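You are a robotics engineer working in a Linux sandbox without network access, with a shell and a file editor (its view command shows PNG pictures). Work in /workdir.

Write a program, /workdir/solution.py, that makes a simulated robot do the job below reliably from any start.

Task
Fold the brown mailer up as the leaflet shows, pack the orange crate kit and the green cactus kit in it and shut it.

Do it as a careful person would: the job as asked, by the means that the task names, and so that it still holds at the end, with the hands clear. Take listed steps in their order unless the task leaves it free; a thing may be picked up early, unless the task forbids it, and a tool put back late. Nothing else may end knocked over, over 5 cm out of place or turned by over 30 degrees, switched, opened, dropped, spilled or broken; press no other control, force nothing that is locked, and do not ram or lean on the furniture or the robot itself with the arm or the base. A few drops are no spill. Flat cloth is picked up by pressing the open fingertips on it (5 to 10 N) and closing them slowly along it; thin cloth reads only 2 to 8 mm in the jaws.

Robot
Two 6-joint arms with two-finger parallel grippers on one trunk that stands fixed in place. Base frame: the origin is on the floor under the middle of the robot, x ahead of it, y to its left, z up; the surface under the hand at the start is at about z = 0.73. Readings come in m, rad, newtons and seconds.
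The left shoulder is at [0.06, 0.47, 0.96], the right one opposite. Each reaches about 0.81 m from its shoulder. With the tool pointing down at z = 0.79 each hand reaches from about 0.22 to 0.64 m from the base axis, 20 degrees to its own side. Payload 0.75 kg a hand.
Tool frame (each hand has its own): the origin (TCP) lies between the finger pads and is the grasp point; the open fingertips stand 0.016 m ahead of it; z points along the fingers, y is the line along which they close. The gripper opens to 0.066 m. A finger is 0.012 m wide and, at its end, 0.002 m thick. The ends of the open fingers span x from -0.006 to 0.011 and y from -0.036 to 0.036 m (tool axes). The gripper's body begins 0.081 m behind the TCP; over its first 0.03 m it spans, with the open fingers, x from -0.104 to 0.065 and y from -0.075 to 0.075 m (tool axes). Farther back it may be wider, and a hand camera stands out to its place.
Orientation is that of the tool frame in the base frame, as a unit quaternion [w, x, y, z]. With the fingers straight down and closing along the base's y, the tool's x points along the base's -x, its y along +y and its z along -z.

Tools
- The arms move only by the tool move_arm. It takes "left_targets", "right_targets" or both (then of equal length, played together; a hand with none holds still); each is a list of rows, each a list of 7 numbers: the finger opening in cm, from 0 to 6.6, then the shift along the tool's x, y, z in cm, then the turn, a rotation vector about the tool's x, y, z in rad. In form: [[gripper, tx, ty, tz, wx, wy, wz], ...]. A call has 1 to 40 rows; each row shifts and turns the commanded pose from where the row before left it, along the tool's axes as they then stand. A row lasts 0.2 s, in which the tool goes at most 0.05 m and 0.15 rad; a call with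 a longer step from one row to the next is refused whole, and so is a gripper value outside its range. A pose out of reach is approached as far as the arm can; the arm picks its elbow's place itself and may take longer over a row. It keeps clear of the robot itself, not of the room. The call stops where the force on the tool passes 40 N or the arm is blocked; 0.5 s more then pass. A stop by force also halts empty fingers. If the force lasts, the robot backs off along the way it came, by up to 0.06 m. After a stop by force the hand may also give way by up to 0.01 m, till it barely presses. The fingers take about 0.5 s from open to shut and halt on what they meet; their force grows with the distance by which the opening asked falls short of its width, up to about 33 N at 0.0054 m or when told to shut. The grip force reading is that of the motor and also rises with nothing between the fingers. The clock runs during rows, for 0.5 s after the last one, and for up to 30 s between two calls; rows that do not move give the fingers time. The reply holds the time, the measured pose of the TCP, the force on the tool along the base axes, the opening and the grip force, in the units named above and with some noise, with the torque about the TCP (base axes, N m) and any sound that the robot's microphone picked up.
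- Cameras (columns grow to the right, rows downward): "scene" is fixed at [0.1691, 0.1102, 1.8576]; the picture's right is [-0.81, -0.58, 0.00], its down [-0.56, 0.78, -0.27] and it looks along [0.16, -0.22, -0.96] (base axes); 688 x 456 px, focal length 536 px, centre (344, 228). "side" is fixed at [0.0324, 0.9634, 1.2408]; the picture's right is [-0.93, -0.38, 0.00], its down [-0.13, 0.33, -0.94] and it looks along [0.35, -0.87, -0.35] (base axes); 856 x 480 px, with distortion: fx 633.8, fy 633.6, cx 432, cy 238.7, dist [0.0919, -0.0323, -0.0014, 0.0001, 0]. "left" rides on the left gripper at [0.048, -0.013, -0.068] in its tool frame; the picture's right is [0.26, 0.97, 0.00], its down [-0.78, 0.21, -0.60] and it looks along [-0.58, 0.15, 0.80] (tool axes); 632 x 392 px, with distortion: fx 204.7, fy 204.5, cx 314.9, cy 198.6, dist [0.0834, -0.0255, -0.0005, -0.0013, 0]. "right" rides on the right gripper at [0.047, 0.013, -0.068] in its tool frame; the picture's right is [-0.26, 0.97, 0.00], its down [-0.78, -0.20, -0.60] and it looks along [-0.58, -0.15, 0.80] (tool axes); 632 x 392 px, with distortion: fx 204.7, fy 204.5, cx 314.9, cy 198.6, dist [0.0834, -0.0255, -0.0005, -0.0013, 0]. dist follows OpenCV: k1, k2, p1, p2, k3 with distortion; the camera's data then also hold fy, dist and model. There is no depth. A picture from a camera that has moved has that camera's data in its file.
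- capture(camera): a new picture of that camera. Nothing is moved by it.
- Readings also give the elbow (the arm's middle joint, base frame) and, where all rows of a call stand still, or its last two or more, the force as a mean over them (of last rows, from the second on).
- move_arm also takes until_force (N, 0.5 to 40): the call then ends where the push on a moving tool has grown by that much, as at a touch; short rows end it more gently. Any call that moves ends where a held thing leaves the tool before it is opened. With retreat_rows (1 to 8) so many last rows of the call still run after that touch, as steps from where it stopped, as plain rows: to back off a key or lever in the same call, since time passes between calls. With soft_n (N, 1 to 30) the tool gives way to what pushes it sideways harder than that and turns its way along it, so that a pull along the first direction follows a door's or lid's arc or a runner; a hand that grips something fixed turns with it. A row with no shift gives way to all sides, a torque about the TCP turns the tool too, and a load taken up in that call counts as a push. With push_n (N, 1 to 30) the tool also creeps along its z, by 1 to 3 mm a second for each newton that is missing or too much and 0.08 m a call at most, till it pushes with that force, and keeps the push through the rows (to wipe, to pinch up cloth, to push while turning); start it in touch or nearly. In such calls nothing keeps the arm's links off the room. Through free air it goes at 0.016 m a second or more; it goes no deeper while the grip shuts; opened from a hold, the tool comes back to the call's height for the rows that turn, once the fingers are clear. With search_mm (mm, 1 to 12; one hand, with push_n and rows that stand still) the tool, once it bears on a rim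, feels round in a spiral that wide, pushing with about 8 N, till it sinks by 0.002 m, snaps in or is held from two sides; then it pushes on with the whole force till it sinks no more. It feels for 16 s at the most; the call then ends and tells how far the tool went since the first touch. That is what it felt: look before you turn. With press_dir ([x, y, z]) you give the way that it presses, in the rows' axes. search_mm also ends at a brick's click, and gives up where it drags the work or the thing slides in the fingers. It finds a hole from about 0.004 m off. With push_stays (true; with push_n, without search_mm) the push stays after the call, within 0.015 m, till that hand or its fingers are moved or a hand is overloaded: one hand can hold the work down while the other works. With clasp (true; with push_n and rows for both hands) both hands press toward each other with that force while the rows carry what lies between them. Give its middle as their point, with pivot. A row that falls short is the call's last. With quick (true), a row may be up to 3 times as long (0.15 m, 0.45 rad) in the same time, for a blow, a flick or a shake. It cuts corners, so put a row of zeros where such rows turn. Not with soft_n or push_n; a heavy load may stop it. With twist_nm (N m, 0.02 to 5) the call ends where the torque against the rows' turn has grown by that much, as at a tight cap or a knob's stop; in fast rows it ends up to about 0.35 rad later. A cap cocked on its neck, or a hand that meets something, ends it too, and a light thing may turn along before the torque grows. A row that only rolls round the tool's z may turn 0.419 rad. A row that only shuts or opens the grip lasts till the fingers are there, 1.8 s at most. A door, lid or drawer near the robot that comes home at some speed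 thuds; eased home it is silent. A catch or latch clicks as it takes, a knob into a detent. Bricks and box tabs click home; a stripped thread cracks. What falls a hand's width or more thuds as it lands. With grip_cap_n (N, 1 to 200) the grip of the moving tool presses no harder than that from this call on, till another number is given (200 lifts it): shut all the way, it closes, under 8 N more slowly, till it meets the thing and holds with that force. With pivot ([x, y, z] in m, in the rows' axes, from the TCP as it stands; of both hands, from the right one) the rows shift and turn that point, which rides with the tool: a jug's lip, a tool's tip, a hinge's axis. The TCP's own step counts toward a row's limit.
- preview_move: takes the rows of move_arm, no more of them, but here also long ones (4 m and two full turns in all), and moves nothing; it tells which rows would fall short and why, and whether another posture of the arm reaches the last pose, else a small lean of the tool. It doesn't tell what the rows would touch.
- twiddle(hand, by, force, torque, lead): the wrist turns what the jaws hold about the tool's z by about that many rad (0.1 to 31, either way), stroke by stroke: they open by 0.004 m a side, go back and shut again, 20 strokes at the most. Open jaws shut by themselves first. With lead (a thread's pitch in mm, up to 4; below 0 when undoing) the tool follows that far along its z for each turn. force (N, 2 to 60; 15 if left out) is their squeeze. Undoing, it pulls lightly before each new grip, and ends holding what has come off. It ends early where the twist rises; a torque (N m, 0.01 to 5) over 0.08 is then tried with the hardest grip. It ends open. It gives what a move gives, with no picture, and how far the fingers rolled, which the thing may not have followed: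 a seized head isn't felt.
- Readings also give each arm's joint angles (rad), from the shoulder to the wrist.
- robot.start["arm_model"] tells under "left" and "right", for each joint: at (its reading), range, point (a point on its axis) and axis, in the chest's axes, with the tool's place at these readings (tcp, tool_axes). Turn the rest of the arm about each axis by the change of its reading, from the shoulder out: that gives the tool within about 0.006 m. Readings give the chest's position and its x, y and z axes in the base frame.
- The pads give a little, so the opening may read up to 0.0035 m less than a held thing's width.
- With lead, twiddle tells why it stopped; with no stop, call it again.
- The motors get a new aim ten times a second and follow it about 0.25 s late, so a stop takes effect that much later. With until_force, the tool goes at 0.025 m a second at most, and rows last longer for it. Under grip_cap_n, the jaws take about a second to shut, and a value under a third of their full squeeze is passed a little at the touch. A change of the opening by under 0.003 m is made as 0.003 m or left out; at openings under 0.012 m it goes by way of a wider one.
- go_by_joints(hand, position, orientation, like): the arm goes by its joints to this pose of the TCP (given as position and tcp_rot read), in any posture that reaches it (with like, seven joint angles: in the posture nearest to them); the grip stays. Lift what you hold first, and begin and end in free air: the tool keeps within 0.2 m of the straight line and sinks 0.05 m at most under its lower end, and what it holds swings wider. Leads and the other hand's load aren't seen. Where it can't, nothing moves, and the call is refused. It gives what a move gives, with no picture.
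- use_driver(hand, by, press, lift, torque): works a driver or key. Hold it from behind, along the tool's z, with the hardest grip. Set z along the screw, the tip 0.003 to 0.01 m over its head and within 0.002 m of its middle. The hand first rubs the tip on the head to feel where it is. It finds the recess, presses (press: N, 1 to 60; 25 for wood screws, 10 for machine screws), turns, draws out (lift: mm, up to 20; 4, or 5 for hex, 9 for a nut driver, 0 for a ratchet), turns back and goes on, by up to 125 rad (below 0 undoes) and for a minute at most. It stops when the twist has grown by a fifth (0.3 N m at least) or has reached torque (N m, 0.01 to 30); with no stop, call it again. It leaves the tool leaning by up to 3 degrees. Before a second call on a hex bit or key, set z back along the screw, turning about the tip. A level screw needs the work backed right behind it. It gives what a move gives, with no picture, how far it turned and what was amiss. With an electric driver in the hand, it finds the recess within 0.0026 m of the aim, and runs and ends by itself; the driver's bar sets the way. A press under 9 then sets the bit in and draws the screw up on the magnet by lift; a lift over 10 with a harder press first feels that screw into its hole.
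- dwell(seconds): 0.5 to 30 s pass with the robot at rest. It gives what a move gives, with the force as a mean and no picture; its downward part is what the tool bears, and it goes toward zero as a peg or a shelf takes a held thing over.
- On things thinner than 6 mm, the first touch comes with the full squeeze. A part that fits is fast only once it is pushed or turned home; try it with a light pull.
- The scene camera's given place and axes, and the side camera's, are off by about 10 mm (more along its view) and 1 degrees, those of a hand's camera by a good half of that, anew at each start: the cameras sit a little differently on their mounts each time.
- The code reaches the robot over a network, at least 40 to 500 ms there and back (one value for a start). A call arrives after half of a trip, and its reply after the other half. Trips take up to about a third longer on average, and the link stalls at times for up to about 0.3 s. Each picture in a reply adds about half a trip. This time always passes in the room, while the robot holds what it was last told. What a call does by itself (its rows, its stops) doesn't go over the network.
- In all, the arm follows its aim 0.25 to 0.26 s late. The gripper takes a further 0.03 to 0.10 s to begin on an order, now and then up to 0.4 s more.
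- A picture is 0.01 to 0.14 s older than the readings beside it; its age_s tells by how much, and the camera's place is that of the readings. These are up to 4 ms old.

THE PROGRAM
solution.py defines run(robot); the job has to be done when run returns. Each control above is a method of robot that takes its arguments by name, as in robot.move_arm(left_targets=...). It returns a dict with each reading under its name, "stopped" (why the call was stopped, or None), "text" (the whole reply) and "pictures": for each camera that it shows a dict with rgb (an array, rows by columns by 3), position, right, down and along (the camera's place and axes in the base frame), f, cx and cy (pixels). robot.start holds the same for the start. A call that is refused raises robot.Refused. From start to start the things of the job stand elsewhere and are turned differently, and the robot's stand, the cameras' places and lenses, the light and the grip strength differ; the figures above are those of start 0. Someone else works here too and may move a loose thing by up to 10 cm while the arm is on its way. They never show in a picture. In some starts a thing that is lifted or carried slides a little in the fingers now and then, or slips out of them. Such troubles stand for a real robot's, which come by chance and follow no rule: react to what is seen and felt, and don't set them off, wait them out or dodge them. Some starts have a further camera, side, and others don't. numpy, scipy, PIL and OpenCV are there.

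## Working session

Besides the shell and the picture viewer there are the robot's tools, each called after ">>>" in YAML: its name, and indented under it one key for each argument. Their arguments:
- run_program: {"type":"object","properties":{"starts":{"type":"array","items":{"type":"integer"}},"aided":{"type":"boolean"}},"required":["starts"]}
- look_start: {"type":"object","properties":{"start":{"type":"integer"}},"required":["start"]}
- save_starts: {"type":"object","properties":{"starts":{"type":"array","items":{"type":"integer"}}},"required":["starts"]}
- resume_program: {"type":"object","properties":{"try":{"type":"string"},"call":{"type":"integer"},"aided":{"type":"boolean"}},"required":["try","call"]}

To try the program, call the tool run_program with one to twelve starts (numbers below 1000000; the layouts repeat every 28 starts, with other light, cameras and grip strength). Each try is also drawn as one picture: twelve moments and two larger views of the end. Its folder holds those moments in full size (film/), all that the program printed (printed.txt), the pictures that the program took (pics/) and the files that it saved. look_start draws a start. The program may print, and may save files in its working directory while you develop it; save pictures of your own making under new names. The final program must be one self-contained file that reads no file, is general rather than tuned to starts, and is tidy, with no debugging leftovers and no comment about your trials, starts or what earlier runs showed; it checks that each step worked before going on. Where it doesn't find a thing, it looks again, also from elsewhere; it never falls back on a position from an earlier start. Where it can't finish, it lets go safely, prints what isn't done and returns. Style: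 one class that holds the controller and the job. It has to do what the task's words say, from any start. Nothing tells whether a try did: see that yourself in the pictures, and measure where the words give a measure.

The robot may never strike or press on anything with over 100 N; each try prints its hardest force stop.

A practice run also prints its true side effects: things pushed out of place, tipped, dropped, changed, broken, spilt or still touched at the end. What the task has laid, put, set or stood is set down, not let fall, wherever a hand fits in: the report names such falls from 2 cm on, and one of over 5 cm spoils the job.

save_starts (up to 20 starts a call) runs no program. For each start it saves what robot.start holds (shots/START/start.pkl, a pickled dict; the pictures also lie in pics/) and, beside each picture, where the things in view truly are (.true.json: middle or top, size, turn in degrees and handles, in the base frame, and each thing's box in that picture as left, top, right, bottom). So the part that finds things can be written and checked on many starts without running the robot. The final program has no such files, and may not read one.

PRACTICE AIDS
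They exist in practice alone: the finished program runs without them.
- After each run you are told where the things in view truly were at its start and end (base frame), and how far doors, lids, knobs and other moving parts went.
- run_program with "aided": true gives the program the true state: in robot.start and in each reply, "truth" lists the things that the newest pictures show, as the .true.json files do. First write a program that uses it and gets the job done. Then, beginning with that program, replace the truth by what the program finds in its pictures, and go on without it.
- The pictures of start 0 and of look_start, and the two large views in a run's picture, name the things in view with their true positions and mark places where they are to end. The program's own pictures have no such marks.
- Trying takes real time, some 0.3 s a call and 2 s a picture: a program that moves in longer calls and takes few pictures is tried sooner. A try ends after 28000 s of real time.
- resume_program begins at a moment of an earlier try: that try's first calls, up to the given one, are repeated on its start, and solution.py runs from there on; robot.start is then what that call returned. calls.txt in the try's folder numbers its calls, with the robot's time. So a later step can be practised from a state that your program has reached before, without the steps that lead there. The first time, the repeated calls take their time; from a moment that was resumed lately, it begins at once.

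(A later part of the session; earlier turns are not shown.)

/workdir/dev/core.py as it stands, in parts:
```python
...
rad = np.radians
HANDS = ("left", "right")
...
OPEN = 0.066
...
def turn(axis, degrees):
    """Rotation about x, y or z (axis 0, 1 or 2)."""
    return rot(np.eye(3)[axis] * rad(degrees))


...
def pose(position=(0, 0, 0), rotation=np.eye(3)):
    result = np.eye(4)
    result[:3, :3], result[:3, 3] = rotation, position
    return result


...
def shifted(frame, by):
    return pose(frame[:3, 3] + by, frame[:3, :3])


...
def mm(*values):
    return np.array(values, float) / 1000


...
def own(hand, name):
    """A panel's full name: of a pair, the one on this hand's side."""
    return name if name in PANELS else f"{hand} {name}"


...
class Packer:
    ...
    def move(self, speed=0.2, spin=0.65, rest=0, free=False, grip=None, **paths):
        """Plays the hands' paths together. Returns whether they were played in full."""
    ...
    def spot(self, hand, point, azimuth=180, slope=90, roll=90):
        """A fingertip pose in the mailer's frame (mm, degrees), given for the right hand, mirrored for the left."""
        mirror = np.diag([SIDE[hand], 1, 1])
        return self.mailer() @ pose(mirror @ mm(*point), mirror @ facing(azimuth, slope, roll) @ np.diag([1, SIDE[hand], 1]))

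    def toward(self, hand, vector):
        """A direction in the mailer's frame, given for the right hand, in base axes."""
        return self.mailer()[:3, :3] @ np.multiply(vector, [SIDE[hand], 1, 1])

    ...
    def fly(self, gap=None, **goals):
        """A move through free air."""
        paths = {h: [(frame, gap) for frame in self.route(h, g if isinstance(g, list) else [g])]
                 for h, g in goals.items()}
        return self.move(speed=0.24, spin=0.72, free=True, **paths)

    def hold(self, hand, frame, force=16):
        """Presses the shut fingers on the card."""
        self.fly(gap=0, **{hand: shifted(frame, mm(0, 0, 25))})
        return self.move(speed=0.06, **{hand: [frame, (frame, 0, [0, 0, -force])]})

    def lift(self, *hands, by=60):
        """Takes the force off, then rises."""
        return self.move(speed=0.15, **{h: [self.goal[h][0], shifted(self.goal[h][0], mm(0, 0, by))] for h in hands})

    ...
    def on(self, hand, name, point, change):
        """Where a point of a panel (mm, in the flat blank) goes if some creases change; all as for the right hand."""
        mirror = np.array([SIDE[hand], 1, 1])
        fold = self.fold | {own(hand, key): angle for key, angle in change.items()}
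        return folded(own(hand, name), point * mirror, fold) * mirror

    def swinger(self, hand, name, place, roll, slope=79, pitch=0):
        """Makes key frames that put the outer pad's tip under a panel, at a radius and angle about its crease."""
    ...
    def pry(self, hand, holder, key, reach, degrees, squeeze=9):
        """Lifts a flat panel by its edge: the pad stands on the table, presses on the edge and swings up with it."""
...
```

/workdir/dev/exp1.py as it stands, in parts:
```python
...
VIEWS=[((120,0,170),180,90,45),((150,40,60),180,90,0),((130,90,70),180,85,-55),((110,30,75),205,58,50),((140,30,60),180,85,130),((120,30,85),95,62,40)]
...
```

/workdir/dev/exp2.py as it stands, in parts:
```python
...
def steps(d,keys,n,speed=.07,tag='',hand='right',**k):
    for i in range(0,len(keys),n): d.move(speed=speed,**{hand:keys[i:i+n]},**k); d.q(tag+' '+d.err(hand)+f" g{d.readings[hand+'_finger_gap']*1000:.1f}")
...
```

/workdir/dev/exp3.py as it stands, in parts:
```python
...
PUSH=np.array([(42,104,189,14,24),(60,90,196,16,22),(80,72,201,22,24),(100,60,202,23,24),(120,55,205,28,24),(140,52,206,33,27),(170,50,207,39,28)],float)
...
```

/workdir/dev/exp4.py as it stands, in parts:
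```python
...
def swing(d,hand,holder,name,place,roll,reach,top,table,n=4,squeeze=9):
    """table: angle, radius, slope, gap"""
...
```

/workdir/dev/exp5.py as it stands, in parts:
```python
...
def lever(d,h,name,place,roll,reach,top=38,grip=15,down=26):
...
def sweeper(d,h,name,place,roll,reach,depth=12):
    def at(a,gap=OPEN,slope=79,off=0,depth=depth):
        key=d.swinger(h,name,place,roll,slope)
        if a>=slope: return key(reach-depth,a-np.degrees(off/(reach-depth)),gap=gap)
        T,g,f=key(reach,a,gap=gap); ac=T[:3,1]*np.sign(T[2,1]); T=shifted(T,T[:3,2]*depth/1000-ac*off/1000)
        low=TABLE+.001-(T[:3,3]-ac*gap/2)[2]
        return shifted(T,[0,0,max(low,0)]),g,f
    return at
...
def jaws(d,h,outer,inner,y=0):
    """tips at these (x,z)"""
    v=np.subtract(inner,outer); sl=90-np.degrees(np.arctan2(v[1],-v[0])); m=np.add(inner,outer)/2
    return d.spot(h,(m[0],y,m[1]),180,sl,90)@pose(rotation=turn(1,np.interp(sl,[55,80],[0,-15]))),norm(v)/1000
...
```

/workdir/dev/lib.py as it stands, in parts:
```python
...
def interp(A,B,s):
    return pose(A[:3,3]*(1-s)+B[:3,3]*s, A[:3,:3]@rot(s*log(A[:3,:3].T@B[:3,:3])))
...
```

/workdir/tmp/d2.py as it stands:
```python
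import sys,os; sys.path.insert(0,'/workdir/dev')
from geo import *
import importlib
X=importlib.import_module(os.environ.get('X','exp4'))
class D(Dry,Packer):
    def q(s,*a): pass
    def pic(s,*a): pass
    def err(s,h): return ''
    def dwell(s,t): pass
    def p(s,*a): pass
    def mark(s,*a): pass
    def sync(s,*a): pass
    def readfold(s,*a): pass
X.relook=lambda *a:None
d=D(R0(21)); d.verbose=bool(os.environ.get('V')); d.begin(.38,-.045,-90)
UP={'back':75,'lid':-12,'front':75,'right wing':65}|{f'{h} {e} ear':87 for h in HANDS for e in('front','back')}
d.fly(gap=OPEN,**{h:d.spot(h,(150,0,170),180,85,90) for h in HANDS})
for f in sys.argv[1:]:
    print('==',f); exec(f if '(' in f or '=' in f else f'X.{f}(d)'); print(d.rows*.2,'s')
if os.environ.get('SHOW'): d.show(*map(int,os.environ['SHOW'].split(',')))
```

```bash
cd /workdir
cat > dev/exp6.py <<'E'
from core import *
from exp1 import calibrate,relook,VIEWS
from exp2 import steps,pinch_wing
from exp3 import PUSH
from exp4 import swing
from exp5 import start,lift_lid,sweeper,jaws
import exp5
P=dict(eartop=158,s=38,down=19)
def need(d,name,least):
    d.readfold(name)
    if d.fold[name]<least and not hasattr(d,'snaps'): raise SystemExit(d.p('FAILED',name,d.fold[name]))
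def hold2(d,h,frame,gap=.04,force=18):
    d.fly(gap=gap,**{h:shifted(frame,mm(0,0,25))}); d.move(speed=.06,**{h:[frame,(frame,gap,[0,0,-force])]})
def lever_front(d):
    d.fly(gap=OPEN,left=d.spot('left',(170,-20,110),180,80,0),right=[d.spot('right',(130,0,130),180,85,0),d.spot('right',(60,-80,80),90,85,-90)])
    d.sync(); d.pic('right'); exp5.lever(d,'right','front',45,-90,63.5,grip=15,down=P['down']); d.fold['front']=18; d.fly(right=d.spot('right',(110,-70,100),90,85,-90)); d.pic('right'); need(d,'front',12); d.mark('pried')
def back(d,top=165):
    d.sync(); d.readfold('back'); b=d.fold['back']
    def at(a,x=48,off=3):
        r,az,sl,roll=[np.interp(a,PUSH[:,0],c) for c in PUSH.T[1:]]
        push=np.interp(a,[b,90,115,130],[0,2,2.5,5])
        return d.spot('right',d.on('right','back',(x,56.5+r,-off),{'back':a,'lid':0}),az,sl,roll),0,push*d.toward('right',turn(0,a)[:,2])
    d.fly(gap=0,right=[d.spot('right',(150,0,120),190,60,60),d.spot('right',(170,80,110),190,30,40),at(b-10,160)[0]])
    d.fly(gap=0,left=d.spot('left',(30,-35,80),90,65,-90)); d.hold('left',d.spot('left',(0,-40,3),90,56,-90),20); d.pic('left'); d.pic('right')
    d.move(speed=.1,right=[at(b-10)[0]]); d.fold.update(back=0)
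    steps(d,[at(a) for a in np.linspace(b,top,14)],14); d.dwell(8); d.q('top '+d.err('left'))
    steps(d,[at(a)[0] for a in np.linspace(top,66,8)[1:]],8,speed=.1); d.move(right=at(66,160)[0])
    d.fold.update({'back':77,'lid':-10}); d.q('out'); d.pic('left'); d.pic('right'); d.lift('left',by=70); need(d,'back',70); d.mark('back')
def front(d,top=160):
    d.sync(); d.readfold('back','lid','front'); f=d.fold['front']
    d.fly(left=d.spot('left',(55,-95,80),90,79,-90),right=[d.spot('right',(180,40,110),190,40,50),d.spot('right',(100,20,90),180,55,80)])
    d.hold('right',d.spot('right',(70,24,3),178,56,83),22)
    at=sweeper(d,'left','front',55,-90,63.5,14)
    d.move(speed=.1,left=[at(f,off=9,depth=-25),at(f,off=9)]); d.fold['front']=0
    def push(a):
        T,g,_=at(a,gap=np.interp(a,[40,90],[OPEN,.025])); return T,g,d.toward('left',np.interp(a,[f,35,90,150],[0,3,3,3])*turn(0,-a)[:,2]+[0,np.interp(a,[f,35,70],[1.5,2,0]),0])
    steps(d,[push(a) for a in np.linspace(f,top,16)],4,hand='left'); d.dwell(8); d.q('top')
    d.move(speed=.1,left=[at(a,.025) for a in np.linspace(top,68,6)[1:]]+[at(68,.025,depth=-25)]); d.fold['front']=77
    d.fly(left=d.spot('left',(130,-70,130),90,79,-90)); d.lift('right',by=75); d.pic('left'); d.pic('right'); d.pic('scene'); d.q(); need(d,'front',65); d.mark('front')
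def ear(d,h,name):
    s=1 if name=='back ear' else -1; d.sync(); top=P['eartop']
    def at(a,r=40,out=0,z=0):
        p=d.on(h,name,(85+r,s*(56.5+36),-3),{name:a})
        return shifted(d.spot(h,p,180+s*np.interp(a,[0,90,150],[8,-5,-8]),26,0),d.toward(h,mm(out,0,z)))
    d.fly(gap=0,**{h:[at(-28,38,55,25),at(-28,38)]}); d.fold[own(h,name)]=-90
    steps(d,[at(a) for a in np.linspace(-10,top,12)],6,hand=h); d.dwell(2); d.q('top')
    d.move(speed=.12,**{h:[at(a) for a in np.linspace(top,72,5)[1:]]+[at(72,40,70,25)]}); d.fold[own(h,name)]=88; d.q('done'); d.pic(h); need(d,own(h,name),70)
def ears(d,h,holder):
    o=HANDS[h=='left']; d.sync(); d.readfold('back','lid','front')
    d.fly(**{h:[d.spot(h,(160,0,110),180,60,60),d.spot(h,(190,30,75),180,26,0)],o:d.spot(o,(holder[0]+20,holder[1],100),*holder[2:])})
    hold2(d,o,d.spot(o,(*holder[:2],3),*holder[2:])); d.pic(h); d.pic(o)
    ear(d,h,'back ear'); ear(d,h,'front ear'); d.lift(o,by=85); d.pic(o); d.pic('scene'); d.mark(h+'ears')
def side(d,h,holder=(36,-8,180,76,180)):
    o=HANDS[h=='left']; d.sync()
    d.fly(gap=OPEN,**{h:d.spot(h,(190,0,110),180,79,90),o:d.spot(o,(holder[0]+5,holder[1],100),*holder[2:])})
    hold2(d,o,d.spot(o,(*holder[:2],3),*holder[2:])); d.pic(h)
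    d.pry(h,o,d.swinger(h,'inner',0,90),62,78,10); d.q('released'); need(d,own(h,'inner'),18)
    at0=sweeper(d,h,'inner',0,90,62,14); at=lambda a,**k:at0(a,np.interp(a,[40,100,150],[OPEN,.034,.024]),np.interp(a,[90,150],[79,65]),**k)
    d.move(speed=.1,**{h:[at(25,off=10,depth=-10),at(25,off=10)]})
    steps(d,[at(a) for a in np.linspace(28,160,14)],14,hand=h); d.dwell(2); d.q('top')
    d.move(speed=.12,**{h:[at(a) for a in (130,110,90,75)]}); d.fly(gap=OPEN,**{h:d.spot(h,(150,0,78),180,79,90)}); d.q('L'); d.fold[own(h,'inner')]=88; d.pic(h)
    at=swing(d,h,o,'outer',0,90,71.5,92,[(35,71.5,79,66),(65,60,79,66),(88,60,65,66)],n=16); d.dwell(4); d.q('top'); d.pic(h)
    d.move(speed=.12,**{h:[at(a,0) for a in (70,55,42)]})
    d.fly(**{h:[d.spot(h,(140,0,115),180,70,90)]}); d.q('clear'); d.fold[own(h,'outer')]=50; d.pic(h); need(d,own(h,'outer'),40); d.mark(h+'L')
def roll(d,h):
    s=P['s']; d.sync()
    def tips(a,rel,u):
        e=lambda t:np.array([np.cos(rad(t)),np.sin(rad(t))]); c=np.array([88,1.5])
        return c+u*e(a)+1.5*e(a-90),c+70*e(a)+s*e(a+rel)+1.5*e(a+rel-90)
    def at(a,rel,u): return jaws(d,h,*tips(a,rel,u))
    T,g=jaws(d,h,(131,35),(102,76)); d.fly(gap=g,**{h:[d.spot(h,(175,0,110),180,45,90),T@pose(mm(0,0,-40))]})
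    d.fold[own(h,'outer')]=0
    steps(d,[(T,g),jaws(d,h,(112,47),(80,76)),jaws(d,h,(89.5,48),(52,74)),at(90,105,46),at(90,120,42),at(90,135,38),at(90,150,34),at(90,162,32),jaws(d,h,(89.5,31),(79,31))],1,hand=h,tag='roll',rest=1); d.pic(h)
    T=jaws(d,h,(89.5,31),(80.5,31))[0]
    d.move(rest=3,**{h:(T,.0)}); d.q(f"squeezed {d.readings[h+'_finger_gap']} "+d.err(h)); d.mark(h+'squeezed')
    for f in (10,20): d.move(rest=2,**{h:(T,0,[0,0,-f])}); d.q(f'down {f} '+d.err(h))
    d.pic(h); d.pic(HANDS[h=='left'])
def B(d): lever_front(d); back(d); front(d); ears(d,'right',(55,-10,180,62,180)); side(d,'right'); roll(d,'right')
E
cat > tmp/F <<'E'
#!/bin/bash
sed -E 's/ [lr]\.f[+-]\/[lr][fb]e=[0-9-]+//g' | awk 'NF>4 || /==/'
E
chmod +x tmp/F; X=exp6 python3 tmp/d2.py "d.fold={'back':35,'right wing':52}" B | tmp/F
```

```text
== d.fold={'back':35,'right wing':52}
== B
4 lever_front:16>lever:27 r 6 r.rail/plate=12
16 back:23>fly:577 r 16 r.cam/table=8
20 B:78>back:25 r 6 right Q2LIM 1.20 r.cam/table=8 r.f+/lid=3 r.f+/rw=3
21 back:26>steps:8 r 20 right Q2LIM 1.16 r.f-/rw=1
26 hold:581>fly:577 r 2 r.rail/rw=6
27 front:32>hold:582 r 6 r.rail/rw=7
32 front:37>steps:8 l 4 HANDS 8 cmd 28 
33 B:78>front:38 l 7 HANDS 15 cmd 34 
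35 front:39>lift:586 r 6 r.rail/rw=6 r.f+/rw=2 r.f-/rw=2 r.d405/rw=5
41 ear:46>steps:8 r 6 r.d405/rw=-1
43 ear:45>fly:577 r 5 right Q6LIM -3.12..-2.81 
44 ear:46>steps:8 r 6 right Q6LIM -3.10..-2.82 Traceback (most recent call last):
  File "/workdir/tmp/d2.py", line 19, in <module>
    print('==',f); exec(f if '(' in f or '=' in f else f'X.{f}(d)'); print(d.rows*.2,'s')
                   ~~~~^^^^^^^^^^^^^^^^^^^^^^^^^^^^^^^^^^^^^^^^^^^^
  File "<string>", line 1, in <module>
  File "/workdir/dev/exp6.py", line 78, in B
    def B(d): lever_front(d); back(d); front(d); ears(d,'right',(55,-10,180,62,180)); side(d,'right'); roll(d,'right')
                                                                                      ~~~~^^^^^^^^^^^
  File "/workdir/dev/exp6.py", line 57, in side
    d.pry(h,o,d.swinger(h,'inner',0,90),62,78,10); d.q('released'); need(d,own(h,'inner'),18)
                                                                    ~~~~^^^^^^^^^^^^^^^^^^^^^
  File "/workdir/dev/exp6.py", line 11, in need
    if d.fold[name]<least and not hasattr(d,'snaps'): raise SystemExit(d.p('FAILED',name,d.fold[name]))
       ~~~~~~^^^^^^
KeyError: 'right inner'
```

```bash
cd /workdir; ls dev src tmp runs | head -150; wc -l src/*.py dev/*.py
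```

```text
dev:
L
__pycache__
build.py
core.py
dbg.py
exp1.py
exp2.py
exp3.py
exp4.py
exp5.py
exp6.py
flat.py
geo.py
kin.py
lib.py
mock.py
tile.py

runs:
003_start6
004_start6
005_start6
006_start6
007_start6
008_start6
009_start34
009_start6
009_start62
010_start118
010_start34
010_start6
010_start62
010_start90
011_start18
011_start21
011_start23
011_start6
012_start105
012_start21
012_start49
012_start77
013_start77
014_start77
015_start105
015_start49
015_start77
016_start105
016_start49
016_start77
017_start49
017_start77
018_start21
019_start49
019_start77
020_start49
021_start77
022_start77
023_start77
024_start77
025_start49
025_start77

src:
a_base.py
b_mailer.py
c_vision.py
l_init.py
m_motion.py
n_seeing.py
o_hands.py

tmp:
F
a.png
avg.npy
avg.py
avg2.npy
c.py
cal11.pkl
cal11b.pkl
cal62.pkl
d1.py
d2.py
f1.py
f2.py
f3.py
f4.py
f5.py
f6.py
f7.py
f8.py
g.py
g1.py
g2.py
j.py
j2.py
j3.py
lay.py
lay2.py
m0.png
m1.png
m2.png
mont.py
ortho.py
pl.py
pv.py
s1.py
t1.py
t2.py
   107 src/a_base.py
    98 src/b_mailer.py
   129 src/c_vision.py
     8 src/l_init.py
    92 src/m_motion.py
   109 src/n_seeing.py
    82 src/o_hands.py
    13 dev/build.py
   633 dev/core.py
    65 dev/dbg.py
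    59 dev/exp1.py
    52 dev/exp2.py
    63 dev/exp3.py
    77 dev/exp4.py
   117 dev/exp5.py
    78 dev/exp6.py
    71 dev/flat.py
   137 dev/geo.py
    16 dev/kin.py
   143 dev/lib.py
    10 dev/mock.py
    18 dev/tile.py
  2177 total
```

```bash
cd /workdir; cat src/a_base.py src/b_mailer.py src/l_init.py src/m_motion.py src/o_hands.py
```

```text
import cv2
import numpy as np
from scipy.spatial.transform import Rotation

inv = np.linalg.inv
norm = np.linalg.norm
rad = np.radians

HANDS = ("left", "right")
SIDE = {"left": -1, "right": 1}      # which end of the mailer a hand works at
TABLE = 0.73

# The arm: link lengths, and how its soft joints give and stick.
UPPER_ARM, FOREARM, HAND, UPPER_ARM_BEND = 0.3058, 0.3, 0.1998, 0.1974
FINGERTIP = np.array([0.003, 0.0, 0.0163])                      # from the TCP
GIVE = 1 / np.array([43.0, 265.0, 227.0, 78.0, 37.0, 10.4])     # rad per N m
STICK = np.array([5.5, 11.0, 9.0, 0.0, 4.0, 0.0]) / 1000        # rad
OPEN = 0.066


def rot(vector):
    return cv2.Rodrigues(np.array(vector, float))[0]


def rotvec(matrix):
    return Rotation.from_matrix(matrix).as_rotvec()


def turn(axis, degrees):
    """Rotation about x, y or z (axis 0, 1 or 2)."""
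    return rot(np.eye(3)[axis] * rad(degrees))


def facing(azimuth, slope, roll):
    """A tool that points toward an azimuth and down by a slope. At roll 0 its camera is underneath."""
    return turn(2, azimuth) @ turn(1, 90 + slope) @ turn(2, roll)


def pose(position=(0, 0, 0), rotation=np.eye(3)):
    result = np.eye(4)
    result[:3, :3], result[:3, 3] = rotation, position
    return result


def nudge(six):
    return pose(six[:3], rot(six[3:]))


def apply(frame, points):
    return np.asarray(points) @ frame[:3, :3].T + frame[:3, 3]


def shifted(frame, by):
    return pose(frame[:3, 3] + by, frame[:3, :3])


def between(a, b, share):
    swing = rotvec(a[:3, :3].T @ b[:3, :3])
    return pose(a[:3, 3] + share * (b - a)[:3, 3], a[:3, :3] @ rot(share * swing))


def apart(a, b):
    """Distance and angle between two poses."""
    return norm((b - a)[:3, 3]), norm(rotvec(a[:3, :3].T @ b[:3, :3]))


def unit(vector):
    return np.asarray(vector, float) / norm(vector)


def mm(*values):
    return np.array(values, float) / 1000


def wrap(angle):
    return (angle + np.pi) % (2 * np.pi) - np.pi


def forward(q):
    """Pose of the fingertips' middle, from the shoulder, and its position Jacobian."""
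    waist = rot([0, 0, q[0]])
    elbow = waist @ rot([0, q[1] + UPPER_ARM_BEND, 0]) @ [0, 0, UPPER_ARM]
    fore = waist @ rot([0, q[1] + q[2], 0])
    wrist = elbow + fore[:, 2] * FOREARM
    rolled = fore @ rot([0, 0, q[3]])
    tool = rolled @ rot([0, q[4], 0]) @ rot([0, 0, q[5]])
    tip = wrist + tool @ (FINGERTIP + [0, 0, HAND])
    axes = [waist[:, 2], waist[:, 1], waist[:, 1], fore[:, 2], rolled[:, 1], tool[:, 2]]
    levers = tip - np.array([np.zeros(3), np.zeros(3), elbow, wrist, wrist, wrist])
    return pose(tip, tool), np.cross(axes, levers).T


def inverse(tip, near):
    """Joint angles that give this fingertip pose, with the wrist as near to `near` as can be."""
    tool = tip[:3, :3]
    wrist = tip[:3, 3] - tool @ (FINGERTIP + [0, 0, HAND])
    cosine = (wrist @ wrist - UPPER_ARM ** 2 - FOREARM ** 2) / (2 * UPPER_ARM * FOREARM)
    bend = np.arccos(np.clip(cosine, -1, 1))
    lean = np.arctan2(norm(wrist[:2]), wrist[2]) - np.arctan2(
        FOREARM * np.sin(bend), UPPER_ARM + FOREARM * np.cos(bend))
    waist = np.arctan2(wrist[1], wrist[0])
    m = (rot([0, 0, waist]) @ rot([0, lean + bend, 0])).T @ tool
    angles = np.array([np.arctan2(m[1, 2], m[0, 2]), np.arccos(np.clip(m[2, 2], -1, 1)),
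                       np.arctan2(m[2, 1], -m[2, 0])])
    flipped = wrap(angles * [1, -1, 1] + [np.pi, 0, np.pi])
    best = min(angles, flipped, key=lambda a: np.abs(a - near[3:]).sum())
    return np.r_[waist, lean - UPPER_ARM_BEND, bend + UPPER_ARM_BEND, best]
# The mailer's own frame lies under the middle of its floor: x to the right, y to the lid.
# A panel: the panel it hangs on, a point and the axis of its crease, its outline in the flat blank (mm).
def mirrored(half):
    return half + [(-x, y) for x, y in half[::-1]]


def make_panels():
    panels = {
        "floor": (None, (0, 0), (0, 0), mirrored([(88, -56.5), (88, 56.5)])),
        "front": ("floor", (0, -56.5), (-1, 0),
                  mirrored([(3, -109.5), (8, -112), (11, -120), (85, -120), (85, -56.5)])),
        "back": ("floor", (0, 56.5), (1, 0), mirrored([(85, 56.5), (85, 119.5)])),
        "lid": ("back", (0, 119.5), (1, 0), mirrored([(76.5, 119.5), (76.5, 229.5)])),
        "tuck": ("lid", (0, 229.5), (1, 0),
                 mirrored([(73, 229.5), (73, 264), (71, 274), (66, 280), (60, 284), (51, 286)])),
    }
    ear = [(85, 59.5), (134, 59.5), (138, 64), (138, 101), (113, 115), (85, 117)]
    wing = [(76.5, 122), (90, 124), (100, 130), (112, 142), (122, 154), (132, 169), (132, 203), (76.5, 222)]
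    for hand, side in SIDE.items():
        for name, parent, outline in (
                ("outer", "floor", [(88, -57), (151, -57), (151, 57), (88, 57)]),
                ("top", hand + " outer", [(151, -53.5), (158, -53.5), (158, 53.5), (151, 53.5)]),
                ("inner", hand + " top", [(158, -53.5), (220, -50.5), (220, 50.5), (158, 53.5)]),
                ("front ear", "front", [(x, -y) for x, y in ear]),
                ("back ear", "back", ear),
                ("wing", "lid", wing)):
            panels[f"{hand} {name}"] = (parent, (side * outline[0][0], 0), (0, -side),
                                        [(side * x, y) for x, y in outline])
    return panels


PANELS = make_panels()
CARD = 0.003


def own(hand, name):
    """A panel's full name: of a pair, the one on this hand's side."""
    return name if name in PANELS else f"{hand} {name}"


def panel_frames(fold):
    """For each panel, the map from the flat blank to where the crease angles (degrees) put it."""
    frames = {}
    for name, (parent, point, axis, _) in PANELS.items():
        crease = mm(*point, 1.5)
        swing = pose(crease, rot(np.r_[axis, 0] * rad(fold.get(name, 0)))) @ pose(-crease)
        frames[name] = frames[parent] @ swing if parent else np.eye(4)
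    return frames


def folded(name, point, fold):
    """Where a point of a panel (mm, in the flat blank) goes with these crease angles."""
    return apply(panel_frames(fold)[name], np.divide(point, 1000)) * 1000


def corners(name, height=CARD):
    outline = np.array(PANELS[name][3]) / 1000
    return np.c_[outline, np.full(len(outline), height)]


# The flat blank as it looks from above, on a grid.
CELL = 0.0015
GRID = np.dstack(np.meshgrid(np.arange(-170, 171) * CELL, np.arange(-100, 214) * CELL, CARD))


def painted(outlines):
    """Share of each grid cell that these outlines (mm) cover."""
    fine = 4
    image = np.zeros((GRID.shape[0] * fine, GRID.shape[1] * fine), np.uint8)
    for outline in outlines:
        cells = (np.array(outline) / 1000 - GRID[0, 0, :2]) / CELL
        cv2.fillPoly(image, [np.round((cells * fine + (fine - 1) / 2) * 16).astype(np.int32)], 255, shift=4)
    return cv2.resize(image, GRID.shape[1::-1], interpolation=cv2.INTER_AREA).astype(np.float32) / 255


def blur(image, sigma):
    return cv2.GaussianBlur(image, (0, 0), sigma)


def make_template():
    """Pinkness and brightness of the blank: card is pinker than wood, creases and slots are dark."""
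    def bar(x0, x1, y0, y1):
        return [(x0, y0), (x1, y0), (x1, y1), (x0, y1)]

    creases = [bar(-half, half, y - 2, y + 2) for half, y in ((88, -56.5), (88, 56.5), (77, 119.5), (73, 229.5))]
    slots, slits = [], []
    for s in (-1, 1):
        creases += [bar(s * x - 2, s * x + 2, y0, y1) for x, y0, y1 in (
            (88, -57, 57), (151, -55, 55), (158, -54, 54), (85, 59, 118), (85, -118, -59), (76.5, 122, 222))]
        for t in (-1, 1):
            slots.append(bar(s * 78.7, s * 83.3, t * 18, t * 42))
            slits.append(bar(s * 86, s * 135, t * 57.3, t * 59.2))
    card = painted([panel[3] for panel in PANELS.values()] + slits)
    crease = blur(painted(creases), 1)
    return card + 0.5 * crease, -0.12 * crease - 0.5 * painted(slots + slits)


TEMPLATE = make_template()
class Init:
    def __init__(self, robot):
        self.robot = robot
        self.heard = ""
        self.state = np.zeros(len(SPREAD))
        self.spread = np.diag(SPREAD ** 2)
        self.fold = {}
        self.setup_arms()
class Motion:
    def setup_arms(self):
        self.readings = self.robot.start
        model = self.readings["arm_model"]
        self.shoulder = {h: pose(np.add(self.readings["chest position"], model[h]["point"][1])) for h in HANDS}
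        self.joints = {h: np.array([0, 0, 1.5, 0, 1.0, 0]) for h in HANDS}
        self.trail = {h: np.array([STICK, -STICK]) for h in HANDS}    # behind the aim, either way
        self.way = {h: np.zeros(6) for h in HANDS}
        self.note(self.readings)
        self.aim = {h: self.read_tcp(h) for h in HANDS}
        self.goal = {h: (self.tip(h), OPEN, np.zeros(3)) for h in HANDS}
        self.planned = dict(self.joints)

    def note(self, reply):
        self.readings = reply
        for h in HANDS:
            self.joints[h] = inverse(inv(self.shoulder[h]) @ self.read_tcp(h) @ pose(FINGERTIP), self.joints[h])

    def read_tcp(self, hand):
        w, x, y, z = self.readings[hand + "_tcp_rot"]
        return pose(self.readings[hand + "_position"], Rotation.from_quat([x, y, z, w]).as_matrix())

    def tip(self, hand, joints=None, state=None):
        """Where the fingertips' middle truly is."""
        offset, stand, _ = (self.state if state is None else state)[PART[hand]].reshape(3, 6)
        return self.shoulder[hand] @ nudge(stand) @ forward((self.joints[hand] if joints is None else joints) + offset)[0]

    def sampled(self, hand, keys, speed, spin):
        """The way through the key frames (pose, opening, force), cut into rows."""
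        rows, last = [], self.goal[hand]
        for key in keys:
            key = key if isinstance(key, tuple) else (key,)
            frame = key[0]
            gap = key[1] if len(key) > 1 and key[1] is not None else last[1]
            force = np.array(key[2], float) if len(key) > 2 else np.zeros(3)
            distance, angle = apart(last[0], frame)
            count = int(np.ceil(max(distance / speed / 0.2, angle / spin / 0.2, norm(force - last[2]) / 8, 0.5)))
            for share in np.arange(1, count + 1) / count:
                rows.append((between(last[0], frame, share), last[1] + share * (gap - last[1]),
                             last[2] + share * (force - last[2])))
            last = (frame, gap, force)
        return rows

    def aims(self, hand, rows):
        """What to command so that the soft, sticking joints follow these rows."""
        shoulder, q, way = self.shoulder[hand], self.planned[hand], self.way[hand]
        offset, stand, _ = self.state[PART[hand]].reshape(3, 6)
        for frame, gap, force in rows:
            wanted = inverse(inv(shoulder @ nudge(stand)) @ frame, q + offset) - offset
            load = GIVE * (forward(wanted)[1].T @ force)
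            way = np.clip(way + wrap(wanted - q) / 0.002, -1, 1)
            q = wanted
            up, down = self.trail[hand]
            trail = (up + down) / 2 + way * (up - down) / 2
            yield shoulder @ forward(q + load + trail)[0] @ pose(-FINGERTIP), gap, q, way

    def move(self, speed=0.2, spin=0.65, rest=0, free=False, grip=None, **paths):
        """Plays the hands' paths together. Returns whether they were played in full."""
        rows = {h: self.sampled(h, p if isinstance(p, list) else [p], speed, spin) for h, p in paths.items()}
        count = max(map(len, rows.values())) + rest
        plans = {h: list(self.aims(h, r + r[-1:] * (count - len(r)))) for h, r in rows.items()}
        table = {h: [] for h in plans}
        for i in range(count):
            sizes = [apart(self.aim[h], plans[h][i][0]) for h in plans]
            parts = int(np.ceil(max(max(d / 0.049, a / 0.148, 0.5) for d, a in sizes)))
            for h in plans:
                start, (end, gap, self.planned[h], self.way[h]) = self.aim[h], plans[h][i]
                for share in np.arange(1, parts + 1) / parts:
                    here = between(start, end, share)
                    step = inv(self.aim[h]) @ here
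                    table[h].append(np.r_[np.clip(gap * 100, 0, 6.6), step[:3, 3] * 100, rotvec(step[:3, :3])].tolist())
                    self.aim[h] = here
        for h in plans:
            self.goal[h] = rows[h][-1]
        whole, options = True, {} if grip is None else {"grip_cap_n": grip}
        for i in range(0, len(next(iter(table.values()))), 40):
            reply = self.robot.move_arm(**{h + "_targets": t[i:i + 40] for h, t in table.items()}, **options)
            self.note(reply)
            self.heard += reply["text"]
            if reply["stopped"] or "short" in reply["text"] or "out of reach" in reply["text"]:
                whole = False
                break
        if not whole:
            for h in HANDS if reply["stopped"] else plans:
                self.aim[h], self.planned[h] = self.read_tcp(h), self.joints[h]
                self.goal[h] = (self.tip(h), self.goal[h][1], np.zeros(3))
        elif free:
            for h in plans:
                _, _, q, way = plans[h][-1]
                error = np.clip(wrap(q - self.joints[h]), -0.01, 0.01) * (STICK > 0)
                self.trail[h] += 0.35 * error * np.array([way > 0.9, way < -0.9])
        return whole
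class Hands:
    def spot(self, hand, point, azimuth=180, slope=90, roll=90):
        """A fingertip pose in the mailer's frame (mm, degrees), given for the right hand, mirrored for the left."""
        mirror = np.diag([SIDE[hand], 1, 1])
        return self.mailer() @ pose(mirror @ mm(*point), mirror @ facing(azimuth, slope, roll) @ np.diag([1, SIDE[hand], 1]))

    def toward(self, hand, vector):
        """A direction in the mailer's frame, given for the right hand, in base axes."""
        return self.mailer()[:3, :3] @ np.multiply(vector, [SIDE[hand], 1, 1])

    def route(self, hand, frames):
        """These poses, with more between them so that the wrist takes wide turns the way that its joints allow."""
        last, q = self.goal[hand][0], self.planned[hand]
        for frame in frames:
            end = inverse(inv(self.shoulder[hand]) @ frame, q)
            if apart(last, frame)[1] > 1.5:
                for share in (1 / 3, 2 / 3):
                    yield pose(between(last, frame, share)[:3, 3], forward(q + share * (end - q))[0][:3, :3])
            yield frame
            last, q = frame, end

    def fly(self, gap=None, **goals):
        """A move through free air."""
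        paths = {h: [(frame, gap) for frame in self.route(h, g if isinstance(g, list) else [g])]
                 for h, g in goals.items()}
        return self.move(speed=0.24, spin=0.72, free=True, **paths)

    def hold(self, hand, frame, force=16):
        """Presses the shut fingers on the card."""
        self.fly(gap=0, **{hand: shifted(frame, mm(0, 0, 25))})
        return self.move(speed=0.06, **{hand: [frame, (frame, 0, [0, 0, -force])]})

    def lift(self, *hands, by=60):
        """Takes the force off, then rises."""
        return self.move(speed=0.15, **{h: [self.goal[h][0], shifted(self.goal[h][0], mm(0, 0, by))] for h in hands})

    def drag(self, hand, by):
        """Slides the mailer under the hand that holds it."""
        frame, gap, force = self.goal[hand]
        start, end = self.tip(hand), shifted(frame, by)
        pull = force - 0.4 * force[2] * unit(by)
        self.move(speed=0.1, **{hand: [(frame, gap, pull), (end, gap, pull), (end, gap, force)]})
        self.state[PART["mailer"]][:2] += (self.tip(hand) - start)[:2, 3]
        self.doubt(0.004, 2)

    def on(self, hand, name, point, change):
        """Where a point of a panel (mm, in the flat blank) goes if some creases change; all as for the right hand."""
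        mirror = np.array([SIDE[hand], 1, 1])
        fold = self.fold | {own(hand, key): angle for key, angle in change.items()}
        return folded(own(hand, name), point * mirror, fold) * mirror

    def swinger(self, hand, name, place, roll, slope=79, pitch=0):
        """Makes key frames that put the outer pad's tip under a panel, at a radius and angle about its crease."""
        _, point, axis, _ = PANELS[own("right", name)]
        out = np.array([-axis[1], axis[0], 0])
        crease = np.r_[point + place * np.abs(axis), 0]
        azimuth = np.degrees(np.arctan2(-out[1], -out[0]))

        def key(radius, angle, height=0.0, push=0.0, gap=OPEN):
            root, tip = self.on(hand, name, crease + np.outer([0, radius], out), {name: angle})
            frame = self.spot(hand, tip + [0, 0, height], azimuth, slope, roll) @ pose(rotation=turn(1, pitch))
            across = frame[:3, 1] * np.sign(frame[2, 1])
            return shifted(frame, across * gap / 2), gap, self.toward(hand, push * unit(root - tip))
        return key

    def pry(self, hand, holder, key, reach, degrees, squeeze=9):
        """Lifts a flat panel by its edge: the pad stands on the table, presses on the edge and swings up with it."""
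        self.fly(gap=OPEN, **{hand: key(reach + 6, 0, 25)[0]})
        self.move(speed=0.04, **{hand: [key(reach + 6, 0, -2.5), key(reach + 1, 0, -2.5)]})
        frame, gap, force = self.goal[holder]

        def braced(*keys):
            return {hand: list(keys), holder: [(frame, gap, force - 0.8 * k[2] * [1, 1, 0]) for k in keys]}

        self.move(**braced(*[key(reach, 0, -2, push) for push in np.linspace(0, squeeze, 4)[1:]]))
        self.probe("pressed")
        self.move(**braced(*[key(reach, angle, 0, squeeze) for angle in np.linspace(5, degrees, int(degrees / 6))]))
        self.probe("pried")
        self.move(**braced(key(reach, degrees), key(reach + 10, degrees, 4), key(reach + 20, degrees, 8)))

    def probe(self, tag):
        pass
```

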